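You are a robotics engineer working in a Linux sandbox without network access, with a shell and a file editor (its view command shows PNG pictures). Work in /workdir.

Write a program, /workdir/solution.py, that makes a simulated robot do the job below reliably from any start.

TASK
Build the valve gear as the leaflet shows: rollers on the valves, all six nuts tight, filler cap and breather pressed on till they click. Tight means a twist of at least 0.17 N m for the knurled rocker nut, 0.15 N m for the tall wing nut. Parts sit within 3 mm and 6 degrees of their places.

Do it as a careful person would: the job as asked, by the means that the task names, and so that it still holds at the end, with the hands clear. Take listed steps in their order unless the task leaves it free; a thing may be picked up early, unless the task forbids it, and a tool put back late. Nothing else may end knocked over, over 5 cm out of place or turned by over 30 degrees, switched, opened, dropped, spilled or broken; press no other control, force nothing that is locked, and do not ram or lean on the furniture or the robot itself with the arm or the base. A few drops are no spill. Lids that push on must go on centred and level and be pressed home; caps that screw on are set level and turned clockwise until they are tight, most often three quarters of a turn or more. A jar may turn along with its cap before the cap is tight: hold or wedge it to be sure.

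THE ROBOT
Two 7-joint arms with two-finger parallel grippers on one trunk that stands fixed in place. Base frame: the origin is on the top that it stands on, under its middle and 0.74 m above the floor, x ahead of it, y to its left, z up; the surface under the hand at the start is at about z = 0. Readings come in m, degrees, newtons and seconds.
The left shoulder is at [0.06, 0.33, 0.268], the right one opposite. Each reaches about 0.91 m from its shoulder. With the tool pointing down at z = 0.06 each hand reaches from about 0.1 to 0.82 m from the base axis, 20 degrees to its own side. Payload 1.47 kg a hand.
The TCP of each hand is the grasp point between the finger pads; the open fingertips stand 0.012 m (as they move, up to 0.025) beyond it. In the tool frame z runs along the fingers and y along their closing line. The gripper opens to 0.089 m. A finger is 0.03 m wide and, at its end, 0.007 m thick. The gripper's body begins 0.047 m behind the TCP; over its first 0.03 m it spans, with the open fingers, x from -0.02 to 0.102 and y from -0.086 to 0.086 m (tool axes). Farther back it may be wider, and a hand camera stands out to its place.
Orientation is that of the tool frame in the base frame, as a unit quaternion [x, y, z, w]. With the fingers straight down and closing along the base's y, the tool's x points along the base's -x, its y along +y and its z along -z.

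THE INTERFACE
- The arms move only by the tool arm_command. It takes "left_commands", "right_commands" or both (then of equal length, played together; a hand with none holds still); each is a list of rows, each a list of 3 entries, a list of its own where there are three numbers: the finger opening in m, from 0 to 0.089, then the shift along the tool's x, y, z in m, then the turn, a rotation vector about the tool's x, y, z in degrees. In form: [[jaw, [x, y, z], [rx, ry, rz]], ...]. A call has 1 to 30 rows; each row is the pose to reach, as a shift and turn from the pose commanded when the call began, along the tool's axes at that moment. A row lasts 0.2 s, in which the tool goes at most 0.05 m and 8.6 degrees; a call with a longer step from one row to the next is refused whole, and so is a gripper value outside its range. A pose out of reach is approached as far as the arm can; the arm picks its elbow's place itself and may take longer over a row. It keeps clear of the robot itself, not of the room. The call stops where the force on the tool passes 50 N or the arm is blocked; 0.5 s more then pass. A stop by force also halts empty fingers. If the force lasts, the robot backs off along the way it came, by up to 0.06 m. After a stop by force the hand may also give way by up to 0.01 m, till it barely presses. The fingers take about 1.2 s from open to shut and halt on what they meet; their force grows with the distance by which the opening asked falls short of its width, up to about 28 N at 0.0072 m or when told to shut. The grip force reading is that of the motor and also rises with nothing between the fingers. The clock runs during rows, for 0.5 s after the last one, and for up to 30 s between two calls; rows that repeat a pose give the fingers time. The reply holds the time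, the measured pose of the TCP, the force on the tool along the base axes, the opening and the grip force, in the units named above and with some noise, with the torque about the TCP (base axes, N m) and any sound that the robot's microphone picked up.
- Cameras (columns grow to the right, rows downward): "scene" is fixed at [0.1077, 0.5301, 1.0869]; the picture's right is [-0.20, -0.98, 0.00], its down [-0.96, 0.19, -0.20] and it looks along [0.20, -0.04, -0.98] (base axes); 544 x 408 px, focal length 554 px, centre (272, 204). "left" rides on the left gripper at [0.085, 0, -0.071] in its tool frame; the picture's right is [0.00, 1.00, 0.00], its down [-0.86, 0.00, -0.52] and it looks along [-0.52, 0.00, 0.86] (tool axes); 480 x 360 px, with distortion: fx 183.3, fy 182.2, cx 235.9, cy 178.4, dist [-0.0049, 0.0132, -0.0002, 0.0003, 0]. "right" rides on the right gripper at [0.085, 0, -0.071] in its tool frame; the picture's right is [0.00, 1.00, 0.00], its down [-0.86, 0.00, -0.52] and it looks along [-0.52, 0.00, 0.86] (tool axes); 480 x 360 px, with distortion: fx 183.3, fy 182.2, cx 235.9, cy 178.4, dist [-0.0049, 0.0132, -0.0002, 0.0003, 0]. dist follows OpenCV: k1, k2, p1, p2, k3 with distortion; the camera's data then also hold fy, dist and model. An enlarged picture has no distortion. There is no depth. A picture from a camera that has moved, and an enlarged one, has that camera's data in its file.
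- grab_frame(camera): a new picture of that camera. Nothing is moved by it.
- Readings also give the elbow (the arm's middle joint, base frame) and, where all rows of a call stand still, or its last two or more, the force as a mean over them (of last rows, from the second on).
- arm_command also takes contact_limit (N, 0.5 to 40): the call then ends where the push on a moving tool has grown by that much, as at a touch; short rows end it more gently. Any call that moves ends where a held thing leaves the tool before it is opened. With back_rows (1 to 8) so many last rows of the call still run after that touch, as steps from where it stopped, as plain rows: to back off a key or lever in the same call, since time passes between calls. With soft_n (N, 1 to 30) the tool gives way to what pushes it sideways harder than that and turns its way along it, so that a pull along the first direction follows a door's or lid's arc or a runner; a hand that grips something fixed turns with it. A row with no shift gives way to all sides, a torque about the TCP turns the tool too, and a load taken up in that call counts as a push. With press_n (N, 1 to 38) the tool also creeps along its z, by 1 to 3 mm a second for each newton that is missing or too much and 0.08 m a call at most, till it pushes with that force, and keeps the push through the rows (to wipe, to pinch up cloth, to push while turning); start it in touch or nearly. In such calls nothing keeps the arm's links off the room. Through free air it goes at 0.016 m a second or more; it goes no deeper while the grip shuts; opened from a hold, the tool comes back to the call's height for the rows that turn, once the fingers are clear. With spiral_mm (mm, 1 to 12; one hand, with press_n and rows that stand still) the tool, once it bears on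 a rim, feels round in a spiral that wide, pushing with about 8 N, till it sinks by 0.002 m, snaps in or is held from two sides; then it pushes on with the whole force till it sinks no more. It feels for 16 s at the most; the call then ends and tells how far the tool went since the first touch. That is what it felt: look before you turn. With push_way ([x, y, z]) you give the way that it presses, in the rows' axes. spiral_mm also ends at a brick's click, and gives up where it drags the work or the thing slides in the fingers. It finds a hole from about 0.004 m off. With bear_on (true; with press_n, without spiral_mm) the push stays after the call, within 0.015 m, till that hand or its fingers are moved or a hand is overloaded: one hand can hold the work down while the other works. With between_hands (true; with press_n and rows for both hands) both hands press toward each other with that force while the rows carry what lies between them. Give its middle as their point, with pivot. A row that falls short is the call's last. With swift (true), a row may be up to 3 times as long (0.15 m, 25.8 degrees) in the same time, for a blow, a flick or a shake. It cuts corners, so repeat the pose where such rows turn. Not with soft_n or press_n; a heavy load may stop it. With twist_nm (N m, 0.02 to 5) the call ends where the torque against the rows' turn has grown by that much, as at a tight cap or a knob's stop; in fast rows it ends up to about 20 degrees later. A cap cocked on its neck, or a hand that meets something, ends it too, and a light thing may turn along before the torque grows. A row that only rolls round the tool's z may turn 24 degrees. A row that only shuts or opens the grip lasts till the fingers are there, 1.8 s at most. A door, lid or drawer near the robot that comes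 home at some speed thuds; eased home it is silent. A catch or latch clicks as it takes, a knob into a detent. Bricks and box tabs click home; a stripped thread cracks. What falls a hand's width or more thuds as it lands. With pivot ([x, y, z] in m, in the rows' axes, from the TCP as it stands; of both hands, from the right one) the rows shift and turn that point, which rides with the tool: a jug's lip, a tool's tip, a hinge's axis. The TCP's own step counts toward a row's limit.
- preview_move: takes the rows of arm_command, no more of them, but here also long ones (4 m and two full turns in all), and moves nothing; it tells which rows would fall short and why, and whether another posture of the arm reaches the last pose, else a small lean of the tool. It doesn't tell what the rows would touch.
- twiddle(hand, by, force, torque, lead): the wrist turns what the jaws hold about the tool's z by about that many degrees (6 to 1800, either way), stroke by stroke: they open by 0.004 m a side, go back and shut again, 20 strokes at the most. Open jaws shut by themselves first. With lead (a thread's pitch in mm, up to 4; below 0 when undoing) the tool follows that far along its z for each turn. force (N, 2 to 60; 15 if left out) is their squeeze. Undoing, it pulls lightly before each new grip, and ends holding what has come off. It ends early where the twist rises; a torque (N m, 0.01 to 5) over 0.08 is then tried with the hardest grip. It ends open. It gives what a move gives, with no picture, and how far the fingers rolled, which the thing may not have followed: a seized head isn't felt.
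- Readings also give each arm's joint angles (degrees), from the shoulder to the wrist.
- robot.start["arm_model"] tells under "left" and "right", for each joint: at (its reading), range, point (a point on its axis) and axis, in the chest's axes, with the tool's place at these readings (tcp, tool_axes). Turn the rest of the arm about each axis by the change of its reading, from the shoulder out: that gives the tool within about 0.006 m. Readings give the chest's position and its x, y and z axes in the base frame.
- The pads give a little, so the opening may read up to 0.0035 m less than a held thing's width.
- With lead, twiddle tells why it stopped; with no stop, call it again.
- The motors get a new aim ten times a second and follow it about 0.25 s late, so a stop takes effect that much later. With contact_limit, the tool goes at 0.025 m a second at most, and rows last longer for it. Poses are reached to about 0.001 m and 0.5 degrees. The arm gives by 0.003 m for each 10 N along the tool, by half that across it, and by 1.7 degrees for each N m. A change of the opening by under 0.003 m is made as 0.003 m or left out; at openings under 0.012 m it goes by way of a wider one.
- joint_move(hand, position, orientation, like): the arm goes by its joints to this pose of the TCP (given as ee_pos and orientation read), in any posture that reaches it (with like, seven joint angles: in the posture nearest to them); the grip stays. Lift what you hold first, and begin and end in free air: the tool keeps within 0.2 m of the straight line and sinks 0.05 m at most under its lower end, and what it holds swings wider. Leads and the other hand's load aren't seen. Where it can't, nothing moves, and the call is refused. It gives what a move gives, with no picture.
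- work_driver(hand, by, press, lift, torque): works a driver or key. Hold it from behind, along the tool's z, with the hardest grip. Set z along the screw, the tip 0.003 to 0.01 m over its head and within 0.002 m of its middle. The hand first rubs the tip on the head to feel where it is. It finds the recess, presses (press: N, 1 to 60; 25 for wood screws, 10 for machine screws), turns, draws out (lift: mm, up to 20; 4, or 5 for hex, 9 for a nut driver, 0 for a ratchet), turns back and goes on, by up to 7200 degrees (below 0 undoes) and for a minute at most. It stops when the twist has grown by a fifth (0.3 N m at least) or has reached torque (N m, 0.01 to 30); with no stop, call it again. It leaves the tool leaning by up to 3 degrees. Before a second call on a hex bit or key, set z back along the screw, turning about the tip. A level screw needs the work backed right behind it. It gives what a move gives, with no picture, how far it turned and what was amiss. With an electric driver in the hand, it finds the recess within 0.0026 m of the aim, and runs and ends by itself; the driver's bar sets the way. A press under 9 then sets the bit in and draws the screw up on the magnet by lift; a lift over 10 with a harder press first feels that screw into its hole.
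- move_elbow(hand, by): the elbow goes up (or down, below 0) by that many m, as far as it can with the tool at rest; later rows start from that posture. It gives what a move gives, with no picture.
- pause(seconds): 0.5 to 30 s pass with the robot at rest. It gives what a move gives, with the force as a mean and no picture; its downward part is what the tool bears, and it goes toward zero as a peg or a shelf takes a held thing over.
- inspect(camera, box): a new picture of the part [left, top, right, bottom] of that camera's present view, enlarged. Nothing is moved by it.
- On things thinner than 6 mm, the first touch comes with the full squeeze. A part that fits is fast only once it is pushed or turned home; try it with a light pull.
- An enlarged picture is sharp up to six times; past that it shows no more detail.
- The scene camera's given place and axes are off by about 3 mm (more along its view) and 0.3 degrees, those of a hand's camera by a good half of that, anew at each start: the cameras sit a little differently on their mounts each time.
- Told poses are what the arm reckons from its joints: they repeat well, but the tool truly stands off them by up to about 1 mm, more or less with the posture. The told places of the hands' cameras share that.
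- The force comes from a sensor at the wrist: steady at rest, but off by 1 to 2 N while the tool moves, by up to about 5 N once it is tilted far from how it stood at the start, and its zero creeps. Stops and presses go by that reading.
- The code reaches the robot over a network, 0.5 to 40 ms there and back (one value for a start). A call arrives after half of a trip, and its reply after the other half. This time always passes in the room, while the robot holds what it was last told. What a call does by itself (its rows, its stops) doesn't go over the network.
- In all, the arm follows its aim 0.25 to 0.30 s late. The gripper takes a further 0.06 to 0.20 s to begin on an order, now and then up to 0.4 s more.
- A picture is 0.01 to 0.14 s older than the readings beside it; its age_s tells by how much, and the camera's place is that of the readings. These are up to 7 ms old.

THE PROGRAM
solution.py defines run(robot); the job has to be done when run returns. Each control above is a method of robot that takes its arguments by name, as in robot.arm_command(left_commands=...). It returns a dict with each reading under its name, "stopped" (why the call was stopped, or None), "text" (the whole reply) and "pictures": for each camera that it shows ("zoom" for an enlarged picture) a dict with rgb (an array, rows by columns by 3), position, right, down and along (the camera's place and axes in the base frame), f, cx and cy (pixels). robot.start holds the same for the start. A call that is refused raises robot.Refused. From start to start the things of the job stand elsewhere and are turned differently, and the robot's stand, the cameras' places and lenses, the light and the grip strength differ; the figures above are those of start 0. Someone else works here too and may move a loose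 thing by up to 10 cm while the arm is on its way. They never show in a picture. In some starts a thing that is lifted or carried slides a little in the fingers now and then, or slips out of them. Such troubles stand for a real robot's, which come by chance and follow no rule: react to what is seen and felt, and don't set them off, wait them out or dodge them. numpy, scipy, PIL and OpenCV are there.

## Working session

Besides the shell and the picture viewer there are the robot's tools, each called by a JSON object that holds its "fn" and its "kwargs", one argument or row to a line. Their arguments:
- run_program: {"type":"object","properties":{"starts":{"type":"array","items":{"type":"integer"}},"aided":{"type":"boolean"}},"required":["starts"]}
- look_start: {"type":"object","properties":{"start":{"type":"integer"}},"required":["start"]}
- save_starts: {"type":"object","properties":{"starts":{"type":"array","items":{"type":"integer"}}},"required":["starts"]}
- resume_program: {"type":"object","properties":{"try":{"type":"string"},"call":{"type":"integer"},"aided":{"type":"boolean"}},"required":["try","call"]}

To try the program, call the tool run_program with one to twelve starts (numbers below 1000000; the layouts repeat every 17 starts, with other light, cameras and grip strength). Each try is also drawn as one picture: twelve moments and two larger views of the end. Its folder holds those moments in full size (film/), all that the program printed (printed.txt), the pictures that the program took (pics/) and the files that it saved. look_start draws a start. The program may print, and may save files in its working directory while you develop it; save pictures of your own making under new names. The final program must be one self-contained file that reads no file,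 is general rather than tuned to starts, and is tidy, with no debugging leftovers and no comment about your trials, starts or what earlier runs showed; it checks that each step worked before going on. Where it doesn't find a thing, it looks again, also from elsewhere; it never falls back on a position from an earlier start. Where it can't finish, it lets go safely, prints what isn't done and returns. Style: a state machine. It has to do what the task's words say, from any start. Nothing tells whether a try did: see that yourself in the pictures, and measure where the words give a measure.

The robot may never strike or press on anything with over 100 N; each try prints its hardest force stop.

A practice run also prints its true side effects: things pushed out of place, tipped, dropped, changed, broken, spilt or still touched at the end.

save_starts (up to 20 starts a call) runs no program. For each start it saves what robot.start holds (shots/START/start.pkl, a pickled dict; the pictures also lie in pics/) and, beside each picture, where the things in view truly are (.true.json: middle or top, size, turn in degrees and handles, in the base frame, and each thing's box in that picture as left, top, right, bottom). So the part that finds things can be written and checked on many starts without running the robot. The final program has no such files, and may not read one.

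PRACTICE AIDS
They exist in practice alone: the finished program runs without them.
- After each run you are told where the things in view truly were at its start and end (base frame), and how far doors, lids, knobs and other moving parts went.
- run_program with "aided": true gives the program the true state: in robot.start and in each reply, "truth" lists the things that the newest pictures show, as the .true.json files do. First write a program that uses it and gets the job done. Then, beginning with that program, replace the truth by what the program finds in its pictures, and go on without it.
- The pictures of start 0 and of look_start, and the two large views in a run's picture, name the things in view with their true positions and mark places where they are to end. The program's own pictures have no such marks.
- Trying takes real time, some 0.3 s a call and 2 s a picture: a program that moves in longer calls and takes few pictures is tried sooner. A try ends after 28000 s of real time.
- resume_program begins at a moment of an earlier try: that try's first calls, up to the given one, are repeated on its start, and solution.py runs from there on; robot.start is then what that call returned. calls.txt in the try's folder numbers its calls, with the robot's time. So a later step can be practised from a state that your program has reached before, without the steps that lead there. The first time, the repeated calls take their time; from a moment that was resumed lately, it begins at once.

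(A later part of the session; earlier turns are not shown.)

```bash
cd /workdir && cat dev/src/50_arm.py dev/src/55_moves.py
```

```text
# ---------------------------------------------------------------- the arm's postures

class Trouble(Exception):
    """A step did not work; the state machine decides what to do about it."""


TOOL_SPHERES = np.array([(0, 0, 5, 25), (0, 30, -25, 25), (0, -30, -25, 25), (5, 30, -70, 35), (5, -30, -70, 35),
                         (-35, 0, -105, 30), (85, 0, -75, 25), (0, 0, -130, 45), (0, 0, -190, 42),
                         (0, 0, -250, 45)]) * MM


def effort(posture, others):
    """What it takes to go from a posture to each of the others; flipping the wrist over takes more."""
    return np.linalg.norm(others - posture, axis=1) / 500 + 0.4 * (others[:, 5] < 0) * (posture[5] > 0)


class Chain:
    """One arm's joints. Postures are rows of seven angles."""

    def __init__(self, start, side):
        model = start["arm_model"][side]
        chest = pose(start["chest position"], np.array(start["chest axes"]).T)
        self.at, (self.low, self.high) = np.array(model["at"]), np.array(model["range"]).T
        self.points, self.axes = carry(chest, model["point"]), unit(np.array(model["axis"]) @ chest[:3, :3].T)
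        self.tool = chest @ pose(model["tcp"], Rotation.from_matrix(np.array(model["tool_axes"]).T).as_matrix())
        self.foot = self.points[0] * (1, 1, 0)

    def frames(self, q):
        """The tool's poses, and a point on each joint's axis and that axis."""
        T, points, axes = np.tile(np.eye(4), (len(q), 1, 1)), [], []
        for point, axis, turned in zip(self.points, self.axes, np.radians(q - self.at).T):
            points.append(T[:, :3, :3] @ point + T[:, :3, 3])
            axes.append(T[:, :3, :3] @ axis)
            K = np.cross(np.eye(3), axis)
            step = np.tile(np.eye(4), (len(q), 1, 1))
            step[:, :3, :3] += np.multiply.outer(np.sin(turned), K) + np.multiply.outer(1 - np.cos(turned), K @ K)
            step[:, :3, 3] = point - step[:, :3, :3] @ point
            T = T @ step
        return T @ self.tool, np.stack(points, 1), np.stack(axes, 1)

    def solve(self, targets, seeds, rounds=30):
        """Postures that reach the targets, found from the seeds by least steps, and which of them do."""
        q = np.clip(seeds, self.low + 1, self.high - 1)
        targets, error = np.broadcast_to(targets, (len(q), 4, 4)), np.ones((len(q), 6))
        for _ in range(rounds):
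            i = np.nonzero(np.abs(error).max(1) > 1e-4)[0]
            if not len(i):
                break
            T, points, axes = self.frames(q[i])
            turned = Rotation.from_matrix(targets[i, :3, :3] @ T[:, :3, :3].transpose(0, 2, 1)).as_rotvec()
            error[i] = np.hstack([targets[i, :3, 3] - T[:, :3, 3], 0.25 * turned])
            J = np.concatenate([np.cross(axes, T[:, None, :3, 3] - points), 0.25 * axes], 2)
            for _ in range(2):
                square = J.transpose(0, 2, 1) @ J + 2e-5 * np.eye(6)
                step = np.degrees(J @ np.linalg.solve(square, error[i, :, None]))[..., 0]
                at_end = ((q[i] >= self.high - 1) & (step > 0)) | ((q[i] <= self.low + 1) & (step < 0))
                J = J * ~at_end[..., None]
            step *= np.minimum(1, 25 / (np.abs(step).max(1, keepdims=True) + 1e-9))
            q[i] = np.clip(q[i] + step, self.low + 1, self.high - 1)
        return q, np.abs(error).max(1) < 5e-4

    def seeds(self, target):
        """Postures to start from: the elbow swung to either side, the wrist plain or flipped."""
        dx, dy, _ = carry(target, (0, 0, -0.25)) - self.foot
        way, heading = self.axes[0, 2], np.degrees(np.arctan2(dy, dx))
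        q = np.array([(way * heading + swing, -25, -swing, 130, roll, bend, 0) for swing in (0, -35, 35, -70, 70)
                      for roll, bend in ((0, 70), (-160, -65), (160, -65))], float)
        T, _, axes = self.frames(q)
        own_x, own_z = T[:, :3, 0], axes[:, 6]
        q[:, 6] = np.degrees(np.arctan2(np.cross(own_x, target[:3, 0])[:, None] @ own_z[..., None],
                                        (own_x @ target[:3, 0])[:, None, None]))[:, 0, 0]
        return q

    def room(self, q):
        """The least gap between the hand or forearm and the arm's own foot, upper arm, the post and the bench."""
        T, points, _ = self.frames(q)
        shoulder, elbow, wrist = points[:, 1], points[:, 3], points[:, 5]
        balls = np.concatenate([TOOL_SPHERES[:, :3] @ T[:, :3, :3].transpose(0, 2, 1) + T[:, None, :3, 3],
                                wrist[:, None], (0.7 * wrist + 0.3 * elbow)[:, None]], 1)
        radii = np.append(TOOL_SPHERES[:, 3], (0.055, 0.05))
        gaps = [(balls[..., 2] - radii)[:, -4:].min(1)]
        foot, post = np.tile(self.foot, (len(q), 1)), np.zeros((len(q), 3))
        for a, b, radius, upto in ((foot, shoulder, 0.052, None), (shoulder, shoulder, 0.08, None),
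                                   (shoulder, elbow, 0.06, -1), (post, post + 0.5 * Z, 0.06, None)):
            line, v = (b - a)[:, None], balls - a[:, None]
            t = np.clip((v * line).sum(2) / ((line ** 2).sum(2) + 1e-9), 0, 1)
            gaps.append((np.linalg.norm(v - t[..., None] * line, axis=2) - radii - radius)[:, :upto].min(1))
        return np.min(gaps, 0)

    def strain(self, q):
        """How awkward each posture is: 0 is easy, above 3 is barely usable."""
        slack = np.minimum(q - self.low, self.high - q)
        return ((np.maximum(0, 1 - slack / 18) ** 2).sum(1) * 1.5 + np.maximum(0, 1 - self.room(q) / 0.035) ** 2 * 2
                + np.maximum(0, 1 - np.abs(q[:, 5]) / 20) + np.maximum(0, 1 - q[:, 3] / 45) ** 2 * 3
                + (q[:, 2] / 120) ** 2 + 0.5 * (q[:, 5] < 0))

    def postures(self, paths, near):
        """For each path (a few tool poses), the posture at its first pose from which all are easiest, and its strain."""
        paths = np.array(paths)
        seeds = np.array([np.vstack([self.seeds(path[0]), near]) for path in paths])
        count, q, first, strain = seeds.shape[1], seeds.reshape(-1, 7), None, 0
        for targets in paths.transpose(1, 0, 2, 3):
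            q, reached = self.solve(np.repeat(targets, count, 0), q)
            first = q if first is None else first
            strain = np.maximum(strain, np.where(reached, self.strain(q), np.inf))
        best = (strain + effort(near, first)).reshape(-1, count).argmin(1) + count * np.arange(len(paths))
        return first[best], strain[best]

    def ways(self, first, last):
        """Yields ways from posture to posture that keep off the robot: straight, or with the arm more stretched."""
        least = min(0.01, *self.room(np.array([first, last]))) - 0.005
        wave = np.sin(np.linspace(0, np.pi, 31))[:, None]
        for shoulder, elbow in ((0, 0), (-15, -20), (10, -25), (-25, -45), (20, -50)):
            way = np.linspace(first, last, 31) + wave * (0, shoulder, 0, elbow, 0, 0, 0)
            if ((way > self.low) & (way < self.high)).all() and self.room(way).min() > least:
                yield way


# ---------------------------------------------------------------- moving and looking

def between(start, end, fraction):
    turned = spin(fraction * spin_of(end @ inverse(start)))
    return pose(start[:3, 3] + fraction * (end[:3, 3] - start[:3, 3]), turned @ start[:3, :3])


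def line(start, end, step=0.04, degrees=7.5):
    """Tool poses from start to end, a row apart, with a gentle start and stop."""
    count = int(np.ceil(max(span(end[:3, 3], start[:3, 3]) / step, span(spin_of(end @ inverse(start))) / degrees, 1)))
    return [between(start, end, f) for f in (np.append(np.arange(count) + 0.5, count) / count if count > 1 else [1.0])]


def raised(T, height):
    return shift(z=max(0.0, height - T[2, 3])) @ T


def swung(a, b):
    """The least rotation that takes direction a to direction b."""
    axis = np.cross(a, b)
    return pose(axes=spin(unit(axis if span(axis) > 1e-9 else np.cross(a, (0.3, 0.5, 0.8))) * angle(a, b)))


def stops_on(joints, poses, at):
    """Where to stop next on a way through postures, the best first: as far on as the way is fairly straight.
    There is no stop where the wrist is nearly stretched, as the posture is ambiguous there."""
    gone = np.cumsum([0] + [span(a[:3, 3], b[:3, 3]) for a, b in zip(poses, poses[1:])])
    ahead = [i for i in range(at + 1, len(joints)) if abs(joints[i, 5]) > 25 or i == len(joints) - 1]
    return sorted(ahead, key=lambda i: abs(gone[i] - gone[at] - 0.3))


class Arm:
    """One arm with its gripper and camera."""

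    def __init__(self, robot, side, bench):
        self.robot, self.side, self.bench = robot, side, bench
        self.chain, self.mount = Chain(robot.start, side), pose()
        self.lens = robot.start["pictures"][side]
        self.load = self.hold = self.held_width = None  # the part in the fingers, its pose in the tool frame, its width
        self.read(robot.start)
        self.aim, self.opening = self.T, min(self.width, WIDEST)  # what was last commanded

    def read(self, reply):
        side = self.side
        self.T = pose(reply[side + "_ee_pos"], Rotation.from_quat(reply[side + "_orientation"]).as_matrix())
        self.q = np.array(reply[side + "_joint angles"])
        self.width, self.force = reply[side + "_width"], np.array(reply[side + "_wrist_force"])
        self.reply = reply
        if self.load:
            self.load.T = self.T @ self.hold

    def call(self, control, aim=None, **arguments):
        """Calls a control that moves the arm, and keeps track of the commanded pose, which rows start from."""
        try:
            self.read(getattr(self.robot, control)(**arguments))
        except self.robot.Refused as refusal:
            raise Trouble(f"{control} was refused: {refusal}") from refusal
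        followed = aim is not None and not self.reply["stopped"] and self.off(aim) < 0.003
        self.aim = between(aim, self.T, 0.25) if followed else self.T
        return self.reply

    def rows(self, rows, **options):
        """Plays rows of (opening, shift, turn) given in the tool's present axes."""
        opening, step, turned = rows[-1]
        commands = [[float(jaw), [float(v) for v in a], [float(v) for v in b]] for jaw, a, b in rows]
        self.call("arm_command", self.aim @ pose(step, spin(turned)), **{self.side + "_commands": commands}, **options)
        self.opening = opening
        trace(self, rows, options)  #DBG
        return self.reply

    def follow(self, poses, opening=None, **options):
        opening = self.opening if opening is None else opening
        while True:
            count = 1
            while count < min(30, len(poses)) and span(spin_of(inverse(self.aim) @ poses[count])) < 165:
                count += 1
            steps, poses = [inverse(self.aim) @ T for T in poses[:count]], poses[count:]
            reply = self.rows([(opening, step[:3, 3], spin_of(step)) for step in steps], **options)
            if reply["stopped"] or not poses:
                return reply

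    def off(self, T):
        """How far the tool is from T, a degree counting as 2 mm."""
        return max(span(self.T[:3, 3], T[:3, 3]), 2 * MM * span(spin_of(inverse(self.T) @ T)))

    def arrive(self, T):
        if self.reply["stopped"] or self.off(T) > 0.02:
            raise Trouble(f"the arm fell short by {self.off(T):.3f} m: {self.reply['stopped']}")

    def go(self, T, opening=None, step=0.04):
        self.follow(line(self.aim, T, step) + [T], opening)
        self.arrive(T)

    def feel(self, T, limit, step=0.002):
        """Goes slowly towards T and tells whether a touch stopped it."""
        return bool(self.follow(line(self.aim, T, step, 2) + [T], contact_limit=limit)["stopped"])

    def reaches(self, T):
        """Whether the robot itself finds a posture for T that keeps clear of its own body."""
        step = inverse(self.aim) @ T
        text = self.robot.preview_move(**{self.side + "_commands": [[0.04, step[:3, 3].tolist(), spin_of(step).tolist()]]})["text"]
        if "short by" in text: say('  preview', show(T), text[:400].replace('\n', ' | '))  #DBG
        return "short by" not in text or ("another posture" in text and "no clear" not in text)

    def jaw(self, opening):
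        return self.rows([(opening, (0, 0, 0), (0, 0, 0))] * 2)

    def body(self, opening=None):
        """The gripper and its load in the tool frame."""
        solids = gripper(round(max(self.width, opening or 0) / MM))
        return solids + self.load.shape.solids.at(self.hold) if self.load else solids

    def is_clear(self, poses, body, obstacles):
        """Whether the hand keeps off all things on this way; at its two ends it may be as close as it is there."""
        ends = [(T[:3, 3], obstacles.gap(body.at(T))) for T in (poses[0], poses[-1])]
        return all(obstacles.gap(body.at(T)) >= min([0.015] + [gap - MM + 0.1 * span(T[:3, 3], at) for at, gap in ends])
                   for T in poses[1:-1])

    def strain_along(self, poses):
        """The worst strain on the way if the joints follow these poses by least steps, and the last posture."""
        way = [self.q]
        for T in poses:
            q, reached = self.chain.solve(T, way[-1][None], 6)
            if not reached[0]:
                return np.inf, self.q
            way.append(q[0])
        return self.chain.strain(np.array(way[1:])).max(), way[-1]

    def travel(self, T, then=(), opening=None):
        """Goes through free air to T, in a posture from which the poses in then can be reached as well."""
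        body, obstacles = self.body(opening), self.bench.obstacles(self.load)
        strain = self.chain.postures([[T, *then]], self.q)[1][0]
        if strain > HARD:
            raise Trouble("no posture reaches there")
        allowed, start = max(strain, self.chain.strain(self.q[None])[0]) + 0.5, self.aim
        for height in (0, 0.1, 0.16, 0.22):
            corners = [start, raised(start, height), raised(T, height), T]
            legs = [(a, b) for a, b in zip(corners, corners[1:]) if not np.allclose(a, b)]
            way = [start] + [step for a, b in legs for step in line(a, b)]
            if len(way) < 26 and self.is_clear([start] + [s for a, b in legs for s in line(a, b, 0.015)], body, obstacles):
                worst, q = self.strain_along(way + [s for a, b in zip((T, *then), then) for s in line(a, b)])
                if worst <= allowed and self.chain.strain(q[None])[0] <= strain + 0.5:
                    self.follow(way[1:] + [T], opening)
                    return self.arrive(T)
        self.swing(T, then, opening, body, obstacles)

    def swing(self, T, then, opening, body, obstacles):
        """Travels by the joints, well above the work, where straight moves would wind the arm up."""
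        ways = []
        for height, back in itertools.product((0.2, 0.27, 0.36), (0.0, 0.06)):
            begin, end = (raised(P @ shift(z=-back * (P[2, 3] < height)), height) for P in (self.aim, T))
            rise, first = self.strain_along(line(self.aim, begin))
            (last,), (strain,) = self.chain.postures([[end, T, *then]], first)
            if max(rise, strain) == np.inf:
                continue
            for joints in self.chain.ways(first, last):
                poses = list(self.chain.frames(joints)[0])
                if self.is_clear(line(self.aim, begin) + poses + line(end, T), body, obstacles):
                    ways.append((max(rise, strain) + 0.2 * len(ways), begin, joints, poses[:-1] + [end]))
                    break
            if ways and ways[-1][0] < 1.5:
                break
        if not ways:
            raise Trouble("no clear way leads there")
        _, begin, joints, poses = min(ways, key=lambda way: way[0])
        say('  swing', show(self.T), np.round(self.q), '->', show(poses[-1]), np.round(joints[-1]), len(joints))  #DBG
        if self.off(begin) > 0.01:
            self.follow(line(self.aim, begin))
        at = 0
        while at < len(joints) - 1:
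            at = next((i for i in stops_on(joints, poses, at) if self.joint_move(poses[i], joints[i])), None)
            if at is None:
                raise Trouble("the joints find no way there")
        self.go(T, opening)

    def joint_move(self, T, posture):
        """Goes by the joints to T; false if the robot refuses."""
        try:
            self.call("joint_move", hand=self.side, position=T[:3, 3].tolist(), like=posture.tolist(),
                      orientation=Rotation.from_matrix(T[:3, :3]).as_quat().tolist())
        except Trouble as trouble:
            open('trace.txt', 'a').write(f'refused {np.round(posture)} {show(T)} {trouble}\n')  #DBG
            return False
        trace(self, [], f'joint_move {np.round(posture)}')  #DBG
        self.arrive(T)
        return True

    def picture(self, points=None, margin=0.0):
        """A picture from where the camera is, enlarged to hold the points with a margin round them."""
        if points is None:
            reply = self.robot.grab_frame(camera=self.side)
        else:
            whole = Picture(self.lens, self.T, self.width, self.mount)
            whole.T = self.T @ CAMERA
            pixels = np.clip(whole.project(points), 0, whole.size)
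            half = (pixels.max(0) - pixels.min(0)) / 2 + margin * whole.scale(np.mean(points, 0))
            half = np.array([4, 3]) * int(np.clip(np.ceil(max(half / (4, 3))), 10, whole.size[1] // 6))
            middle = np.clip(np.round((pixels.max(0) + pixels.min(0)) / 2), half, whole.size - half)
            box = [int(v) for v in (*(middle - half), *(middle + half))]
            reply = self.robot.inspect(camera=self.side, box=box)
        data = reply["pictures"][self.side if points is None else "zoom"]
        picture = Picture(data, self.T, self.width, self.mount)
        note_picture(self, picture, reply)  #DBG
        return picture

    def look(self, points, distance, margin, unlike=(), yaw=None, opening=None, at=None):
        """Takes the camera to where it sees the points from above, but unlike earlier pictures, and takes one."""
        middle, solids = points.mean(0), self.bench.solids(at)
        sights = [-Z] + [spin(Z * a) @ spin(Y * lean) @ -Z for lean in (18, 36) for a in range(0, 360, 45)]
        views = []
        for sight in sights:
            eye = middle - distance * sight
            cost = abs(angle(sight, -Z) - 18 * isinstance(at, Part)) / 50 + 4 * solids.hide(points, eye).mean() + sum(
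                2.5 * max(0.0, 1 - angle(sight, middle - p.eye) / 33) for p in unlike)
            for heading in (yaw_of(self.T) if yaw is None else yaw) + np.arange(0, 360, 45):
                R = swung(-Z, sight) @ tool_down(heading, 12)
                T = pose(eye - carry(R, CAMERA[:3, 3])) @ R
                turned = span(spin_of(T @ inverse(self.T))) if yaw is None else 2 * abs(wrap(heading - yaw))
                views.append((cost + turned / 200 + angle(T[:3, 2], -Z) / 100, T))
        views = sorted(views, key=lambda view: view[0])[:70]
        postures, strains = self.chain.postures([[T] for _, T in views], self.q)
        body, obstacles, tries = self.body(opening), self.bench.obstacles(self.load), 0
        for i in np.argsort([cost for cost, _ in views] + 0.7 * strains + effort(self.q, postures)):
            if strains[i] < 2.5 and tries < 4 and obstacles.gap(body.at(views[i][1])) > 0.018:
                try:
                    self.travel(views[i][1], opening=opening)
                    return self.picture(points, margin)
                except Trouble as trouble:
                    say('view failed', trouble)  #DBG
                    tries += 1
        raise Trouble("the camera cannot be brought there")


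HARD = 4.0
```

```bash
cd /workdir && cat dev/src/60_plan.py dev/src/30_tables.py
```

```text
# ---------------------------------------------------------------- choosing how to take a part and put it down

PITCHES = sorted({sign * p for p in (0, 10, 20, 35, 45, 55, 70, 90, 110, 125, 145, 160, 180) for sign in (1, -1)})
STEEPEST = 58
BACK_OFF = 0.045


@dataclass(eq=False)
class Grasp:
    """The tool's pose in a part's frame. It is square if the part's axis is the tool's."""
    G: np.ndarray
    width: float
    pitch: float
    is_square: bool
    cost: float


@lru_cache(maxsize=None)
def grasps(kind):
    found = []
    for grip in kind.grips:
        spots = [(0, depth, 0.4 * k) for k, depth in enumerate(grip.depths)]
        spots += [(side * aside, 4, cost) for aside, cost in ((7, 1.0), (10.5, 1.8)) for side in (-1, 1)]
        for heading, pitch, (aside, depth, cost) in itertools.product(grip.headings, PITCHES, spots):
            G = (pose(np.array(grip.middle) * MM) @ tool_down(heading, pitch)
                 @ shift(aside * MM, 0, depth * MM - fingertip(grip.width * MM)))
            found.append(Grasp(G, grip.width * MM, pitch, pitch == aside == 0, grip.cost + cost))
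    return found


def lean_of(tool):
    return 180 - tilt_of(tool)


def likenesses(kind, T, step=15):
    """All poses in which a part stands as it does at T."""
    turns = [turn(Z, a) for a in range(0, 360, step)] if kind.is_round else [UPRIGHT]
    return [T @ twin @ turned for twin in (UPRIGHT, *kind.twins) for turned in turns]


def tidied(kind, T):
    """The same pose with the part's z as high as its twins allow and, if it is round, its y level."""
    T = max((centred(kind.shape, T @ twin, carry(T, kind.shape.centre)) for twin in (UPRIGHT, *kind.twins)),
            key=lambda twin: round(twin[2, 2], 3))
    return T @ turn(Z, np.degrees(np.arctan2(-T[2, 1], -T[2, 0]))) if kind.is_round and abs(T[2, 2]) < 0.999 else T


def nearest_likeness(kind, target, T):
    """The pose, of those in which a part stands as at target, to which it turns least from T."""
    twins = [centred(kind.shape, target @ twin, carry(target, kind.shape.centre)) for twin in (UPRIGHT, *kind.twins)]
    if kind.is_round:
        twins = [pose(twin[:3, 3], swung(T[:3, 2], twin[:3, 2])[:3, :3] @ T[:3, :3]) for twin in twins]
    return min(twins, key=lambda twin: span(spin_of(twin @ inverse(T))))


@dataclass
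class Stance:
    """A pose of the tool at a part, the opening with which the fingers come or go, and how awkward it all is."""
    T: np.ndarray
    opening: float
    cost: float
    grasp: Grasp = None


def stance(tool, width, way_out, obstacles, clearances, leeway=MM):
    """The stance at a tool pose with the widest clearance (mm a side) that leaves the way out free, or None."""
    for k, clearance in enumerate(clearances):
        opening = min(round(width / MM + 2 * clearance), 88)
        body = gripper(opening, round(width / MM))
        gap = obstacles.gap(body.at(tool), 0.005)
        if gap > leeway and all(obstacles.gap(body.at(pose(way_out * d) @ tool), 0.005) > leeway
                                for d in (0.008, 0.02, 0.04)):
            return Stance(tool, opening * MM, 0.3 * k + max(0.0, 1 - gap / 0.003))
    return None


def easiest(arm, stances, path_of):
    """The stances that the arm can take along a path of poses, the least awkward first."""
    if not stances:
        return []
    postures, strains = arm.chain.postures([path_of(s) for s in stances], arm.q)
    for s, cost in zip(stances, 0.7 * strains + effort(arm.q, postures)):
        s.cost += cost
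    return sorted((s for s, strain in zip(stances, strains) if strain < HARD), key=lambda s: s.cost)


def seat_path(kind, tool):
    """The poses that fitting takes the tool through: over the work, down, and round if it has to screw."""
    return [shift(z=0.07) @ tool, tool] + [tool @ turn(Z, a) for a in (60, 120, 180) if kind.torque]


def at_seat(arm, kind, seat, G, width, obstacles):
    """The best stance for fitting a part that is held at G (the tool's pose in the part's frame), or None."""
    tools = [shift(z=kind.fall) @ centred(kind.shape, T, carry(seat, kind.shape.centre)) @ G for T in likenesses(kind, seat)]
    stances = [stance(tool, width, Z, obstacles, (4, 2), kind.leeway) for tool in tools if lean_of(tool) < kind.slant + 4]
    return next(iter(easiest(arm, [s for s in stances if s], lambda s: seat_path(kind, s.T))), None)


def free_spots(bench, part, near):
    """A few places on the bare bench, near a point, with room round them for a part and the hand."""
    spots = carry(bench.station, box_of_shifts((200, 280, 0), 20)) * (1, 1, 0)
    solids = bench.solids(part)
    room = np.min([solids.distance(spots + height * Z) for height in (0.003, 0.06)], 0) - part.shape.reach
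    reach = np.linalg.norm(spots - bench.feet[0], axis=1)
    cost = np.linalg.norm(spots - near, axis=1) + 6 * np.maximum(0, 0.06 - room) + 4 * np.maximum(0, 0.24 - reach)
    chosen = []
    for i in np.argsort(cost):
        if len(chosen) < 3 and room[i] > 0.012 and all(span(spots[i], spot) > 0.06 for spot in chosen):
            chosen.append(spots[i])
    return chosen


def at_rest(arm, part, G, width, rests, spots, obstacles):
    """The best stance for laying a part that is held at G on one of the spots, in one of these ways, or None.
    Where the hand cannot lean far enough, the part is let go a little askew and above the bench, to settle."""
    shape, stances = part.shape, []
    for rest, spot in itertools.product(rests, spots):
        turned = min((rest @ twin for twin in likenesses(part.kind, UPRIGHT)), key=lambda way: lean_of(way @ G))
        tool = turned @ G
        for askew, drop in ((0, 0), (0, 3), (12, 2), (0, 6), (24, 2), (12, 6), (24, 7)):
            eased = between(turned, swung(tool[:3, 2], -Z) @ turned, min(1.0, askew / (lean_of(tool) + 1e-6)))
            lowest = carry(eased, shape.cloud)[:, 2].min() - carry(eased, shape.centre)[2]
            T = centred(shape, eased, spot + ((drop + 1) * MM - lowest) * Z)
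            if lean_of(T @ G) < STEEPEST and stance(T @ G, width, Z, Obstacles([]), (6,)):
                for yaw in range(0, 360, 30):
                    found = stance(about_centre(shape, T, yaw * Z) @ G, width, Z, obstacles, (6,))
                    if found:
                        found.cost += askew / 12 + drop / 4
                        stances.append(found)
                break
    return next(iter(easiest(arm, stances, lambda s: [shift(z=0.06) @ s.T, s.T])), None)


def at_part(arm, part, choice, obstacles):
    """Yields stances for taking a part by one of some grasps, roughly the best first."""
    def cost(grasp):
        return (grasp.cost + lean_of(part.T @ grasp.G) / 50 + min(abs(grasp.pitch), 180 - abs(grasp.pitch)) / 80
                + sum(2.5 * max(0.3, 1 - span(spin_of(part.T @ grasp.G @ inverse(T))) / 35) - 0.75 for T in part.failed_grasps))

    choice, batch = sorted((g for g in choice if (part.T[2] @ g.G[:, 2]) < -np.cos(np.radians(STEEPEST))), key=cost), []
    for grasp in choice:
        tool = part.T @ grasp.G
        found = stance(tool, grasp.width, -tool[:3, 2], obstacles, (6, 3.5, 2))
        if found:
            found.grasp, found.cost = grasp, found.cost + cost(grasp)
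            batch.append(found)
        if len(batch) == 48 or grasp is choice[-1]:
            yield from easiest(arm, batch, lambda s: [s.T @ shift(z=-BACK_OFF), s.T])
            batch = []


def plan_fitting(arm, part, seat, obstacles):
    """A stance from which the part can be taken straight to its seat, or None."""
    choice = [g for g in grasps(part.kind) if (abs(g.pitch) <= part.kind.slant if part.kind.slant else g.is_square)]
    for found in itertools.islice(at_part(arm, part, choice, obstacles), 24):
        if at_seat(arm, part.kind, seat, found.grasp.G, found.grasp.width, obstacles) and arm.reaches(found.T):
            return found
    return None


def plan_moving(arm, part, obstacles):
    """A stance from which the part can be laid on a free spot, upright or at least a quarter turn nearer to that."""
    kind, spots = part.kind, free_spots(arm.bench, part, part.centre)[:1]
    for rests in ([UPRIGHT], [ON_SIDE, OTHER_SIDE] if tilt_of(part.T) > 110 else []):
        choice = [g for g in grasps(kind)
                  if any(lean_of(rest @ g.G) < STEEPEST + 24 or rest is not UPRIGHT and kind.is_round for rest in rests)]
        plans = []
        for found in itertools.islice(at_part(arm, part, choice, obstacles), 100):
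            if plans and found.cost > plans[0][0]:
                break
            laid = at_rest(arm, part, found.grasp.G, found.grasp.width, rests, spots, obstacles)
            if laid:
                plans = sorted(plans + [(found.cost + max(0.0, laid.cost - 1), found)], key=lambda plan: plan[0])
        for _, found in plans[:5]:
            if arm.reaches(found.T):
                return found
    return None


def lies_on(upper, lower):
    """Whether lifting the lower part would lift the upper one."""
    cloud = carry(upper.T, upper.shape.cloud)
    return any(lower.shape.solids.at(shift(z=z) @ lower.T).distance(cloud).min() < -2 * MM for z in (0.006, 0.014, 0.03))


# ---------------------------------------------------------------- the things of the job (millimetres)
# A part's frame has its origin in the middle of its underside and z up as it is fitted.
# The station's frame is the head's: on the bench under its middle, the pushrods towards +x.

VALVES = (-60, -20, 20, 60)
END_STUDS = (-96, 96)

ROD = Shape([drum(0, 0, 7.8, (0, 69), "steel")])
GUIDE = Shape([slab(0, 0, 16, 58, (0, 10), "cream", 4.2)],
              [(0, y, z, 9, side) for y in (-20, 20) for z, side in ((0, -1), (10, 1))])
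ROCKER = Shape([block((-21, 30.5), (-7.5, 7.5), (6.2, 16), "gold", 2.5),
                *(block((-9.5, 9.5), (s * 7.5, s * 10.2), (0, 16), "gold") for s in (-1, 1)),
                *(block((-29.5, -21), (s * 4.5, s * 7.5), (6.8, 15.3), "gold") for s in (-1, 1)),
                moved(shift(-25 * MM, 0, 11 * MM) @ turn(X, 90), drum(0, 0, 10, (-4.3, 4.3), "steel")),
                drum(25, 0, 8.2, (16, 19), "black")],
               [(0, 0, 16, 8.6, 1), (0, 0, 6.2, 8.6, -1)])
NUT = Shape([drum(0, 0, 22, (4, 14.8), "black"), drum(0, 0, 13.5, (0, 4), "black")],
            [(0, 0, 14.8, 9.3, 1), (0, 0, 0, 9, -1)], 1.2)
GASKET = Shape([*(block((s * 38.8, s * 47), (-76, 76), (0, 4), "cork") for s in (-1, 1)),
                *(block((-47, 47), (s * 76, s * 106), (0, 4), "cork") for s in (-1, 1))],
               [(0, y, z, 7, side) for y in END_STUDS for z, side in ((0, -1), (4, 1))], 2.5)
COVER = Shape([*(block((-47, 47), (s * 76.3, s * 106), (0, 4.4), "red") for s in (-1, 1)),
               *(block((s * 39.5, s * 47), (-76.3, 76.3), (0, 4.4), "red") for s in (-1, 1)),
               slab(0, 0, 84, 158, (5, 62), "clear"),
               *(block((s * 38, s * 43), (-79.8, 79.8), (59, 61.3), "red") for s in (-1, 1)),
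               *(block((-38, 38), (s * 74.5, s * 79.8), (59, 61.3), "red") for s in (-1, 1)),
               drum(0, 0, 27.6, (63, 84.3), "red"),
               drum(0, -52, 19.7, (62, 64), "red"), drum(0, -52, 11.6, (64, 74.2), "red")],
              [(0, y, 4.4, 7, 1) for y in END_STUDS] + [(0, 0, 84.3, 20, 1)], 2.5)
WING_NUT = Shape([drum(0, 0, 14, (0, 22.5), "steel"), drum(0, 0, 9.8, (22.5, 65), "steel"),
                  slab(0, 0, 37.5, 7.7, (65, 77), "steel", 2.5)])
CAP = Shape([drum(0, 0, 37.4, (0, 15.5), "yellow")], [(0, 0, 0, 28, -1)])
BREATHER = Shape([drum(0, 0, 18.2, (0, 12), "black"), drum(0, 0, 27, (12, 28.4), "blue"),
                  drum(0, 0, 28.4, (28.4, 30.4), "steel"), drum(0, 0, 23.8, (32, 32.5), "steel")])

HEAD = Shape([slab(0, 0, 125, 233, (0, 5.5), "dark", 6), slab(0, 0, 96, 214, (5.5, 42.5), "dark", 8),
              slab(0, 0, 96, 214, (42.5, 50), "cream", 8),
              *(slab(0, y, 14.7, 14.7, (50, 83.8), "steel") for y in VALVES),
              *(drum(0, y, 8, (83.8, 106), "steel") for y in VALVES),
              *(drum(-25, y, 19.3, (50, 77), "blue") for y in VALVES),
              *(drum(-25, y, 21, (77, 79), "black") for y in VALVES),
              *(drum(-25, y, 6.5, (79, 83.2), "steel") for y in VALVES),
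              *(drum(0, y, 5.6, (50, 74.3), "steel") for y in END_STUDS)],
             [(25, y, 50, 8.4, 1) for y in VALVES], 2.5)
HOLDER = Shape([slab(0, -222, 124, 156, (0, 22), "dark", 4)], step=3)
TRAY = Shape([slab(5.5, 221.7, 139, 155.5, (0, 4), "dark", 4),
              *(slab(37.2, 222 + y, 53.7, 14.2, (4, 13.7), "cream") for y in VALVES),
              *(drum(37.2, 222 + y, 6.2, (13.7, 21), "steel") for y in VALVES),
              *(drum(-34, 222 + y, 6.2, (4, 11), "steel") for y in VALVES)], step=2.5)
RACK = Shape([slab(160.2, 185, 107.5, 223.5, (0, 4), "dark", 4),
              *(slab(160.2, 186 + y, 104.5, 10.5, (4, 11.5), "cream") for y in (-86, 86)),
              *(drum(160.2, 186 + y, 5.2, (4, 18), "steel") for y in END_STUDS)], step=2.5)
STATION = Shape(HEAD.list + HOLDER.list + TRAY.list, step=4)
LEAFLET = Shape([moved(shift(0.245, 0, 0) @ turn(Y, 25), block((0, 6), (-210, 210), (0, 310), "cream"))], step=10)


@dataclass
class Grip:
    """Where the pads can pinch a part (mm): the middle of the closing line, the width there, the headings
    of the tool in the part's frame, and how far the fingertips may reach past that line."""
    middle: tuple
    width: float
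    headings: tuple
    depths: tuple
    cost: float = 0.0


@dataclass(eq=False)
class Kind:
    """A kind of part and how it is fitted."""
    name: str
    shape: Shape
    tint: str
    seats: list  # where such parts are fitted, in the station's frame
    entry: float  # how high above its seat it meets the rim of its hole or the tip of its stud
    grips: list
    rests: list  # the ways it can lie
    leans: tuple  # by how many degrees it may lean on something
    twins: tuple = ()  # turns that leave it as it was
    is_round: bool = False
    homes: list = field(default_factory=list)  # where such parts stand ready, if they have a stand
    slant: float = 0.0  # how far the tool may lean from the part's axis while fitting it
    fall: float = 0.0  # how far above its seat the fingers have to let go
    leeway: float = MM  # the gap that the open fingers keep from other things at the seat
    plain: float = 0.5  # the share of its edges that show when it is there
    fastening: str = ""
    torque: float = 0.0

    @property
    def is_small(self):
        return self.shape.reach < 0.05


def places(x, ys, z):
    return [shift(x * MM, y * MM, z * MM) for y in ys]


UPRIGHT, ON_SIDE, OTHER_SIDE, OVERTURNED = (turn(X, a) for a in (0, 90, -90, 180))
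HALF_TURN = turn(Z, 180)
ANY_WAY, EITHER_WAY = [UPRIGHT, ON_SIDE, OVERTURNED], (HALF_TURN, OVERTURNED, HALF_TURN @ OVERTURNED)
ACROSS_Y, ACROSS_X, ALL_ROUND = (0, 180), (90, 270), tuple(range(0, 360, 15))

RODS = Kind("pushrod", ROD, "steel", places(25, VALVES, 14.5), 0.0355,
            [Grip((0, 0, 62), 8, ALL_ROUND, (7, 3))], [ON_SIDE], (10,), (OVERTURNED,), True,
            homes=places(36, (-281, -241, -201, -161), 4.5), slant=56, plain=0.35)
GUIDES = Kind("pushrod guide", GUIDE, "cream", places(25, (-40, 40), 50), 0.034,
              [Grip((0, 0, 5), 58, ACROSS_Y, (3, 1)), Grip((0, 0, 5), 16, ACROSS_X, (3, 1), 0.5)],
              [UPRIGHT, turn(Y, 90)], (18,), EITHER_WAY, slant=21)
ROCKERS = Kind("rocker", ROCKER, "gold", places(0, VALVES, 77.8), 0.0232,
               [Grip((0, 0, 10), 21, ACROSS_Y, (6, 3, 1)), Grip((0.5, 0, 11), 60, ACROSS_X, (5, 3), 1.5)],
               ANY_WAY + [OTHER_SIDE], (18,), slant=36)
NUTS = Kind("knurled nut", NUT, "black", places(0, VALVES, 94), 0.013,
            [Grip((0, 0, 9.5), 22, ALL_ROUND, (3.5, 1))], ANY_WAY, (20, 40), is_round=True,
            fastening="twiddle", torque=0.17)
GASKETS = Kind("gasket", GASKET, "cork", places(0, [0], 50), 0.025,
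               [Grip((x, 0, 2), 8, ACROSS_X, (3, 0.8)) for x in (-43, 43)], [UPRIGHT], (5,), EITHER_WAY,
               slant=5, fall=0.013, leeway=-MM)
COVERS = Kind("cover", COVER, "red", places(0, [0], 54), 0.021,
              [Grip((0, 0, 76), 28, ALL_ROUND, (8,))], [UPRIGHT], (5,), slant=11, plain=0.4)
WING_NUTS = Kind("wing nut", WING_NUT, "steel", places(0, END_STUDS, 58.4), 0.0166,
                 [Grip((0, 0, 73), 8, ACROSS_Y, (7,))], [ON_SIDE], (10,), (HALF_TURN,),
                 homes=places(-36, (-276, -166), 22), plain=0.35, fastening="strokes", torque=0.15)
BREATHERS = Kind("breather", BREATHER, "cream", places(0, [-52], 118.4), 0.011,
                 [Grip((0, 0, 23), 28, ALL_ROUND, (8, 4))], ANY_WAY, (15, 30), is_round=True, fastening="press")
CAPS = Kind("filler cap", CAP, "yellow", places(0, [0], 129.4), 0.01,
            [Grip((0, 0, 8.5), 37.4, ALL_ROUND, (5, 2))], ANY_WAY, (15,), is_round=True, fastening="press")
LEAFLET_ORDER = (RODS, GUIDES, ROCKERS, NUTS, GASKETS, COVERS, WING_NUTS, BREATHERS, CAPS)


# ---------------------------------------------------------------- the gripper (tool frame)

CAMERA = pose((0.085, 0, -0.071), spin(Y * -31.2) @ spin(Z * 90))
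WIDEST = 0.089


def fingertip(opening):
    """How far the fingertips stand beyond the TCP."""
    return np.sqrt(0.055 ** 2 - (opening / 2 - 0.009) ** 2) - 0.03


def strut(a, b, width, thickness):
    """A link of the gripper between two points (y, z)."""
    (ya, za), (yb, zb) = a, b
    lean = np.degrees(np.arctan2(ya - yb, zb - za))
    return moved(shift(0, ya * MM, za * MM) @ turn(X, lean),
                 slab(0, 0, width, thickness, (-4, span(a, b) + 4), "black"))


@lru_cache(maxsize=None)
def gripper(opening_mm, shut_to_mm=None):
    """The gripper's solids; with shut_to_mm, all that its fingers sweep while they shut that far."""
    half, inner = opening_mm / 2, (opening_mm if shut_to_mm is None else shut_to_mm) / 2
    tip = fingertip(2 * inner * MM) / MM
    solids = [block((-24, 35), (-54, 54), (-150, -46), "steel"), block((-58, -24), (-35, 35), (-150, -78), "black"),
              drum(0, 0, 90, (-290, -150), "steel"), block((66, 103), (-20, 20), (-112, -54), "clear"),
              block((35, 70), (-20, 20), (-150, -95), "clear")]
    for s in (-1, 1):
        solids += [block((-15, 15), (s * inner, s * (half + 7)), (tip - 38, tip), "black"),
                   block((-8, 8), (s * (half + 7), s * (half + 13.5)), (tip - 45, tip - 10), "black"),
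                   strut((s * (half + 8), tip - 44), (s * (half + 44), tip - 68), 22, 16),
                   strut((s * (half + 8), tip - 44), (s * 20, -68), 26, 12)]
    return Solids.of(solids)
```

```bash
cd /workdir && cat dev/src/45_bench.py dev/src/47_search.py
```

```text
# ---------------------------------------------------------------- what is known to be on the bench

@dataclass(eq=False)
class Part:
    kind: Kind
    T: np.ndarray
    clarity: float = 1.5  # how plainly it last showed
    measured: bool = False
    fitted: bool = False
    setbacks: int = 0
    failed_grasps: list = field(default_factory=list)

    @property
    def shape(self):
        return self.kind.shape

    @property
    def centre(self):
        return carry(self.T, self.shape.centre)

    @property
    def is_sure(self):
        return self.clarity > 1


class Bench:
    """The station's pose, the parts found so far and the robot's own fixed pieces."""

    def __init__(self, feet):
        self.feet, self.station, self.parts = feet, None, []
        self.mirages = []  # places at which a close look showed nothing
        base = [drum(0, 0, 126, (0, 12), "steel"), drum(0, 0, 96, (12, 300), "steel"),
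                block((-108, -40), (-30, 30), (0, 45), "steel")]
        self.robot = Shape([drum(0, 0, 90, (0, 110), "steel")]
                           + [moved(pose(foot), solid) for foot in feet for solid in base], step=6)

    def bodies(self, *but):
        """The shapes and poses of all things but some parts or fixed shapes."""
        fixed = [(shape, self.station) for shape in (HEAD, HOLDER, TRAY, RACK, LEAFLET)
                 if self.station is not None and shape not in but]
        return [(self.robot, pose())] + fixed + [(p.shape, p.T) for p in self.parts if p not in but]

    def solids(self, *but):
        return sum((shape.solids.at(T) for shape, T in self.bodies(*but)), Solids.of([]))

    def loose(self, kind=None):
        return [part for part in self.parts if not part.fitted and kind in (None, part.kind)]

    def neighbours(self, part, within):
        """The loose parts that come so near to a part, the nearest first."""
        solids = part.shape.solids.at(part.T)
        gaps = {other: solids.distance(carry(other.T, other.shape.cloud[::5])).min() for other in self.loose()}
        return sorted((other for other in gaps if other is not part and gaps[other] < within), key=gaps.get)

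    def unsure(self):
        return [part for part in self.parts if not part.is_sure]

    def surplus(self, kind):
        return sum(part.kind is kind and part.is_sure for part in self.parts) - len(kind.seats)

    def missing(self):
        return [kind for kind in LEAFLET_ORDER if self.surplus(kind) < 0]

    def note(self, part):
        """Takes a part into the list, in place of less plain guesses at the same thing; tells whether it did."""
        rivals = [other for other in self.loose() if span(other.centre[:2], part.centre[:2]) < (
            0.012 if other.is_sure and part.is_sure else 0.025)]
        if (part.clarity < 0.6 or any(other.is_sure or other.clarity > part.clarity for other in rivals)
                or not part.is_sure and any(span(place[:2], part.centre[:2]) < 0.02 for place in self.mirages)):
            return False
        self.parts = [other for other in self.parts if other not in rivals] + [part]
        return True

    def covers(self, points):
        """Which points lie on this station's share of the bench."""
        x, y, _ = carry(inverse(self.station), points).T
        return ((x > -0.33) & (x < np.where(y < 0.22, 0.245, 0.32)) & (y > -0.33) & (y < 0.4)
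                & (self.robot.solids.distance(points) > 0.004))

    def floor(self, point):
        """The height of the bench, or of the plate on it, under a point."""
        plates = Solids.of([HEAD.list[0], HEAD.list[2], HOLDER.list[0], *TRAY.list[:5], *RACK.list[:3]]).at(self.station)
        under = (np.abs(plates.local(point[None]))[:, 0, :2] < plates.half[:, :2]).all(1)
        return max((plates.frames[:, 2, 3] + plates.half[:, 2])[under], default=0.0)

    def levelled(self, shape, T):
        """The pose nearest to T in which the shape lies squarely on the floor under it."""
        up = max(np.vstack([T[:3, :3].T, -T[:3, :3].T]), key=lambda axis: axis[2])
        T = centred(shape, swung(up, Z) @ pose(axes=T[:3, :3]), carry(T, shape.centre))
        return shift(z=self.floor(carry(T, shape.centre)) - carry(T, shape.cloud)[:, 2].min()) @ T

    def resting(self, shape, turned, picture, pixel):
        """The pose of a shape, turned so, whose centre a pixel shows if it lies on the floor."""
        height = carry(turned, shape.centre)[2] - carry(turned, shape.cloud)[:, 2].min()
        floor = self.floor(picture.on_level(pixel, height + 0.01))
        return centred(shape, turned, picture.on_level(pixel, height + floor * (floor < 0.03)))

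    def obstacles(self, *but):
        return Obstacles([carry(T, shape.cloud) for shape, T in self.bodies(*but)])


class Obstacles:
    """Points on the surfaces of things, to measure gaps against."""

    def __init__(self, clouds):
        self.clouds = [(cloud, cloud.min(0), cloud.max(0)) for cloud in clouds]

    def gap(self, solids, most=0.02):
        """The gap between the solids and the nearest thing, the bench top included, up to most."""
        extent = (np.abs(solids.frames[:, :3, :3]) * solids.half[:, None]).sum(2)
        low, high = solids.frames[:, :3, 3] - extent, solids.frames[:, :3, 3] + extent
        gap = min(most, low[:, 2].min())
        for cloud, cloud_low, cloud_high in self.clouds:
            close = ((low - most < cloud_high) & (high + most > cloud_low)).all(1)
            if close.any():
                inside = ((cloud > low[close].min(0) - most) & (cloud < high[close].max(0) + most)).all(1)
                if inside.any():
                    gap = min(gap, solids[close].distances(cloud[inside]).min())
        return gap


# ---------------------------------------------------------------- finding things in pictures

def sweep(picture, patches, places):
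    """The likeliest poses, over some places and all headings, of patches: points that should be bright in an image."""
    guesses = []
    for yaw in range(-180, 180, 10):
        scores = 0
        for points, image in patches:
            pixels = picture.project(places[:, None] + carry(turn(Z, yaw), points))
            scores = scores + (sample(image, pixels) * picture.inside(pixels)).mean(1) / len(patches)
        guesses.append((scores.max(), pose(places[scores.argmax()]) @ turn(Z, yaw)))
    return sorted(guesses, key=lambda guess: -guess[0])


def find_station(picture):
    """The station's pose in a wide picture, or None: first by its light and dark plates, then by their edges."""
    pattern = np.array([(x, y, 1) for x in (-0.8, 0, 0.8) for y in (-0.8, -0.3, 0.3, 0.8)])
    patches = [(carry(plate.T, pattern * plate.half), picture.tints[plate.colour])
               for plate in (HEAD.list[2], HOLDER.list[0], TRAY.list[0])]
    beside = [(x, y, 0) for x in (-0.09, 0.09) for y in np.arange(-0.3, 0.31, 0.1)]
    guesses = sweep(picture, patches + [(beside, picture.tints["green"])], box_of_shifts((240, 560, 0), 10) + (0.36, 0.2, 0))
    shifts, found = box_of_shifts((24, 24, 0), 3), []
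    for _, guess in guesses[:3]:
        for T in (guess @ turn(Z, d) for d in (-4, -2, 0, 2, 4)):
            scores = merits([picture], STATION, T, shifts, 3, None)
            found.append((scores.max(), pose(shifts[scores.argmax()]) @ T))
    fit = Fit.of([picture], STATION, max(found, key=lambda f: f[0])[1], stiffness((5, 5, 1, 0.2, 0.2, 2)), None,
                 tolerances=(3, 2, 1.5, 1.5))
    say('station', fit)  #DBG
    return fit.T if fit.edges > 0.3 and fit.tint > 0.6 else None


def centred(shape, turned, centre):
    return pose(centre - turned[:3, :3] @ shape.centre, turned[:3, :3])


def headings(kind, rest):
    """A way of lying, in steps round the vertical."""
    if kind.is_round and abs(rest[2, 2]) > 0.5:
        return [rest]
    step = min(15.0, np.degrees(5 * MM / kind.shape.reach))
    return [turn(Z, yaw) @ rest for yaw in np.arange(0, 180 if len(kind.twins) > 1 else 360, step)]


def about_centre(shape, T, vector):
    return nudge(T, np.append(np.zeros(3), np.radians(vector)), carry(T, shape.centre))


def best_shifts(pictures, shape, poses, shifts, blur, others, count):
    """The best few of the poses, each moved by the shift that suits it."""
    found = []
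    for T in poses:
        scores = merits(pictures, shape, T, shifts, blur, others)
        found.append((scores.max(), pose(shifts[scores.argmax()]) @ T))
    return [T for _, T in sorted(found, key=lambda f: -f[0])[:count]]


@dataclass
class Fit:
    """A pose of a shape, with how much it explains and the shares of its edges and colour that are there."""
    T: np.ndarray
    merit: float
    edges: float
    tint: float

    @staticmethod
    def at(pictures, shape, T, others):
        edges, length, tint, area = np.sum([(*edges_found(p, shape, T, others), scores[0], area) for p in pictures
                                            for scores, area in [tint_scores(p, shape, T, STAY, others)]], 0)
        return Fit(T, merit(edges, length, tint, area), edges / max(length, 0.04), tint / max(area, 5e-5))

    @staticmethod
    def of(pictures, shape, T, belief, others, **options):
        return Fit.at(pictures, shape, refine(pictures, shape, T, belief, others, **options), others)

    def clarity(self, kind):
        """How plainly a part of this kind shows: above 1 it is there."""
        return min(self.edges / kind.plain, self.tint / 0.45)

    def __repr__(self): return f'<{show(self.T)} m{self.merit:.0f} e{self.edges:.2f} t{self.tint:.2f}>'  #DBG


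def best_of(fits):
    return max(fits, key=lambda fit: fit.merit)


def rough_fit(picture, kind, pixel, reach, bench, others):
    """The best pose of a part that lies flat about where a pixel of one picture points."""
    step, shape, poses = max(2.0, reach / 7), kind.shape, []
    for rest in kind.rests:
        lying = [bench.resting(shape, turned, picture, pixel) for turned in headings(kind, rest)]
        poses += best_shifts([picture], shape, lying, box_of_shifts((reach, reach, 0), step), 0.7 * step, others, 2)
    belief = stiffness((4, 4, 1 + 0.05 * shape.reach / MM, 3, 3, 8))
    return best_of(Fit.of([picture], shape, T, belief, others, tolerances=(2, 1.5, 1, 0.8)) for T in poses)


def full_fit(pictures, kind, centre, bench, others):
    """The best pose of a part near a point, whichever way it lies or leans, from pictures of several sides."""
    shape, fits = kind.shape, []
    for rest in kind.rests:
        poses = [centred(shape, turned, centre) for turned in headings(kind, rest)]
        poses = best_shifts(pictures, shape, poses, box_of_shifts((7.5, 7.5, 7.5), 2.5), 1.7, others, 3)
        if kind is ROCKERS:
            poses = [poses[0], about_centre(shape, poses[0], 180 * Z)]
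        for T in poses:
            leaning = [about_centre(shape, T, spin(Z * way) @ X * lean) for lean in kind.leans for way in range(0, 360, 45)]
            fits += [Fit.of(pictures, shape, start, stiffness((5, 5, 5, 12, 12, 12)), others, tolerances=(2, 1.4, 1, 0.7))
                     for start in [T] + best_shifts(pictures, shape, leaning, box_of_shifts((3, 3, 3), 1.5), 1, others, 2)]
    return polished(pictures, shape, [fit.T for fit in sorted(fits, key=lambda fit: -fit.merit)[:3]], bench, others)


def polished(pictures, shape, poses, bench, others):
    """The best close fit from some poses; lying squarely on the floor is preferred where it explains as much."""
    free = best_of(Fit.of(pictures, shape, T, stiffness((5, 5, 5, 12, 12, 12)), others,
                          tolerances=(1, 0.7, 0.5, 0.5, 0.4)) for T in poses)
    flat = Fit.of(pictures, shape, bench.levelled(shape, free.T), stiffness((2, 2, 0.5, 0.3, 0.3, 3)), others,
                  tolerances=(1, 0.6, 0.4, 0.4))
    return flat if flat.merit > 0.94 * free.merit else free


def silhouette(picture, solids, grown=0.0):
    """The polygons that some solids cover in a picture."""
    around = np.radians(np.arange(15, 360, 30))
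    ring = np.column_stack([np.cos(around), np.sin(around), 0 * around])
    for frame, half, radius in zip(solids.frames, solids.half, solids.radius):
        rim = np.sign(ring) * (half - radius) + (radius + grown) * ring
        points = carry(frame, np.vstack([rim + (half[2] + grown) * Z, rim - (half[2] + grown) * Z]))
        points = points[(points - picture.eye) @ picture.T[:3, 2] > 0.01]
        yield cv2.convexHull(np.clip(picture.project(points), -9000, 9000).astype(np.int32)) if len(points) else None


def unexplained(picture, bench):
    """The pixels that show neither the bench top nor anything known on it."""
    odd = 1 - picture.tints["green"]
    for shape in (RACK, TRAY, HOLDER):
        for solid, polygon in zip(shape.list, silhouette(picture, shape.solids.at(bench.station))):
            if polygon is not None:
                inside = cv2.fillConvexPoly(np.zeros(odd.shape, np.uint8), polygon, 1) > 0
                odd[inside] = np.minimum(1 - picture.tints["green"], 1 - picture.tints[solid.colour])[inside]
    known = sum((part.shape.solids.at(part.T) for part in bench.parts if part.is_sure),
                bench.robot.solids + (LEAFLET.solids + HEAD.solids).at(bench.station) + picture.hand)
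    odd = (odd > 0.5).astype(np.uint8)
    for polygon in silhouette(picture, known, 2.5 * MM):
        if polygon is not None:
            cv2.fillConvexPoly(odd, polygon, 0)
    return odd


def blobs(picture, mask, thinnest):
    """The middle pixel and the diagonal (mm) of each blob in a mask that is no thinner than so many millimetres."""
    size = 2 * int(thinnest * MM * picture.f[0] / picture.eye[2] / 2) + 1
    mask = cv2.morphologyEx(mask, cv2.MORPH_OPEN, cv2.getStructuringElement(cv2.MORPH_ELLIPSE, (size, size)))
    for contour in cv2.findContours(mask, cv2.RETR_EXTERNAL, cv2.CHAIN_APPROX_SIMPLE)[0]:
        middle, sides, _ = cv2.minAreaRect(contour)
        if picture.inside(contour[:, 0], 1).all():
            yield np.array(middle), span(sides) / picture.scale(picture.on_level(middle, 0.01)) / MM


def rings_on_plates(picture, bench):
    """Pixels at which a nut's outline shows on or beside the dark plates, where its colour does not stand out."""
    shifts, others = box_of_shifts((24, 24, 0), 1.5), bench.solids(*bench.unsure())
    for x, y in itertools.product(np.arange(-0.06, 0.22, 0.045), np.arange(-0.3, 0.32, 0.045)):
        centre = carry(bench.station, (x, y, 0))
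        T = pose(centre + min(bench.floor(centre), 0.022) * Z)
        if picture.inside(picture.project(T[:3, 3]), -20):
            scores, length = edge_scores(picture, NUT, T, shifts, 1.0 * MM, None)
            top = carry(T, (0, 0, 0.015)) + shifts[scores.argmax()]
            if length > 0.04 and scores.max() > 0.4 * length and not others.hide(top[None], picture.eye)[0]:
                yield picture.project(top - 0.0075 * Z)


def sightings(picture, bench, kinds):
    """Yields what a picture shows besides known things: a pixel, a length (mm) and the kinds that it may be."""
    odd, small = unexplained(picture, bench), [kind for kind in kinds if kind.is_small]
    places = carry(bench.station, box_of_shifts((330, 400, 0), 10))
    places = places[bench.covers(places) & picture.inside(picture.project(places))]
    for kind in (kind for kind in kinds if not kind.is_small):
        points, normals, colours, _ = kind.shape.skin
        points = points[(normals[:, 2] > 0.9) & (colours == kind.tint)]
        image = cv2.blur(odd * picture.tints[kind.tint], (5, 5))
        if len(places) and image.sum() > 100:
            score, T = sweep(picture, [(points[::len(points) // 50] + 0.005 * Z, image)], places)[0]
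            if score > 0.4:
                yield picture.project(carry(T, kind.shape.centre)), 2 * kind.shape.reach / MM + 16, [kind]
    for pixel, length in blobs(picture, odd, 5):
        if 16 < length < 140:
            yield pixel, length, [kind for kind in small if length > kind.shape.reach / MM]
    if NUTS in kinds:
        for pixel in rings_on_plates(picture, bench):
            yield pixel, 2 * NUT.reach / MM, [NUTS]


def recognised(pictures, kinds, point, length, bench, others):
    """The part, of one of these kinds, that explains best a thing of some length (mm) at a point."""
    pixel, fits = pictures[0].project(point), {}
    for kind in kinds:
        reach = 6 + min(20.0, abs(length / 2 - kind.shape.reach / MM))
        fits[kind] = rough_fit(pictures[0], kind, pixel, reach, bench, others)
    ranked = sorted(kinds, key=lambda kind: -fits[kind].merit)
    if len(pictures) > 1 or ranked[0].is_small and fits[ranked[0]].clarity(ranked[0]) < 1.3:
        fits = {kind: full_fit(pictures, kind, carry(fits[kind].T, kind.shape.centre), bench, others)
                for kind in ranked[:1 + 2 * len(pictures)] if fits[kind].tint > 0.25 or kind is ranked[0]}
    kind = max(fits, key=lambda kind: fits[kind].merit)
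    say('   recognised', [p.name for p in pictures], round(length), kind.name, fits[kind], *(f'{k.name[-5:]}:{f.merit:.0f}' for k, f in fits.items()))  #DBG
    T = fits[kind].T
    sunk, sight = max(0.0, -carry(T, kind.shape.cloud)[:, 2].min()), pictures[0].eye - T[:3, 3]
    return Part(kind, tidied(kind, pose(sight * sunk / sight[2]) @ T), fits[kind].clarity(kind))
```

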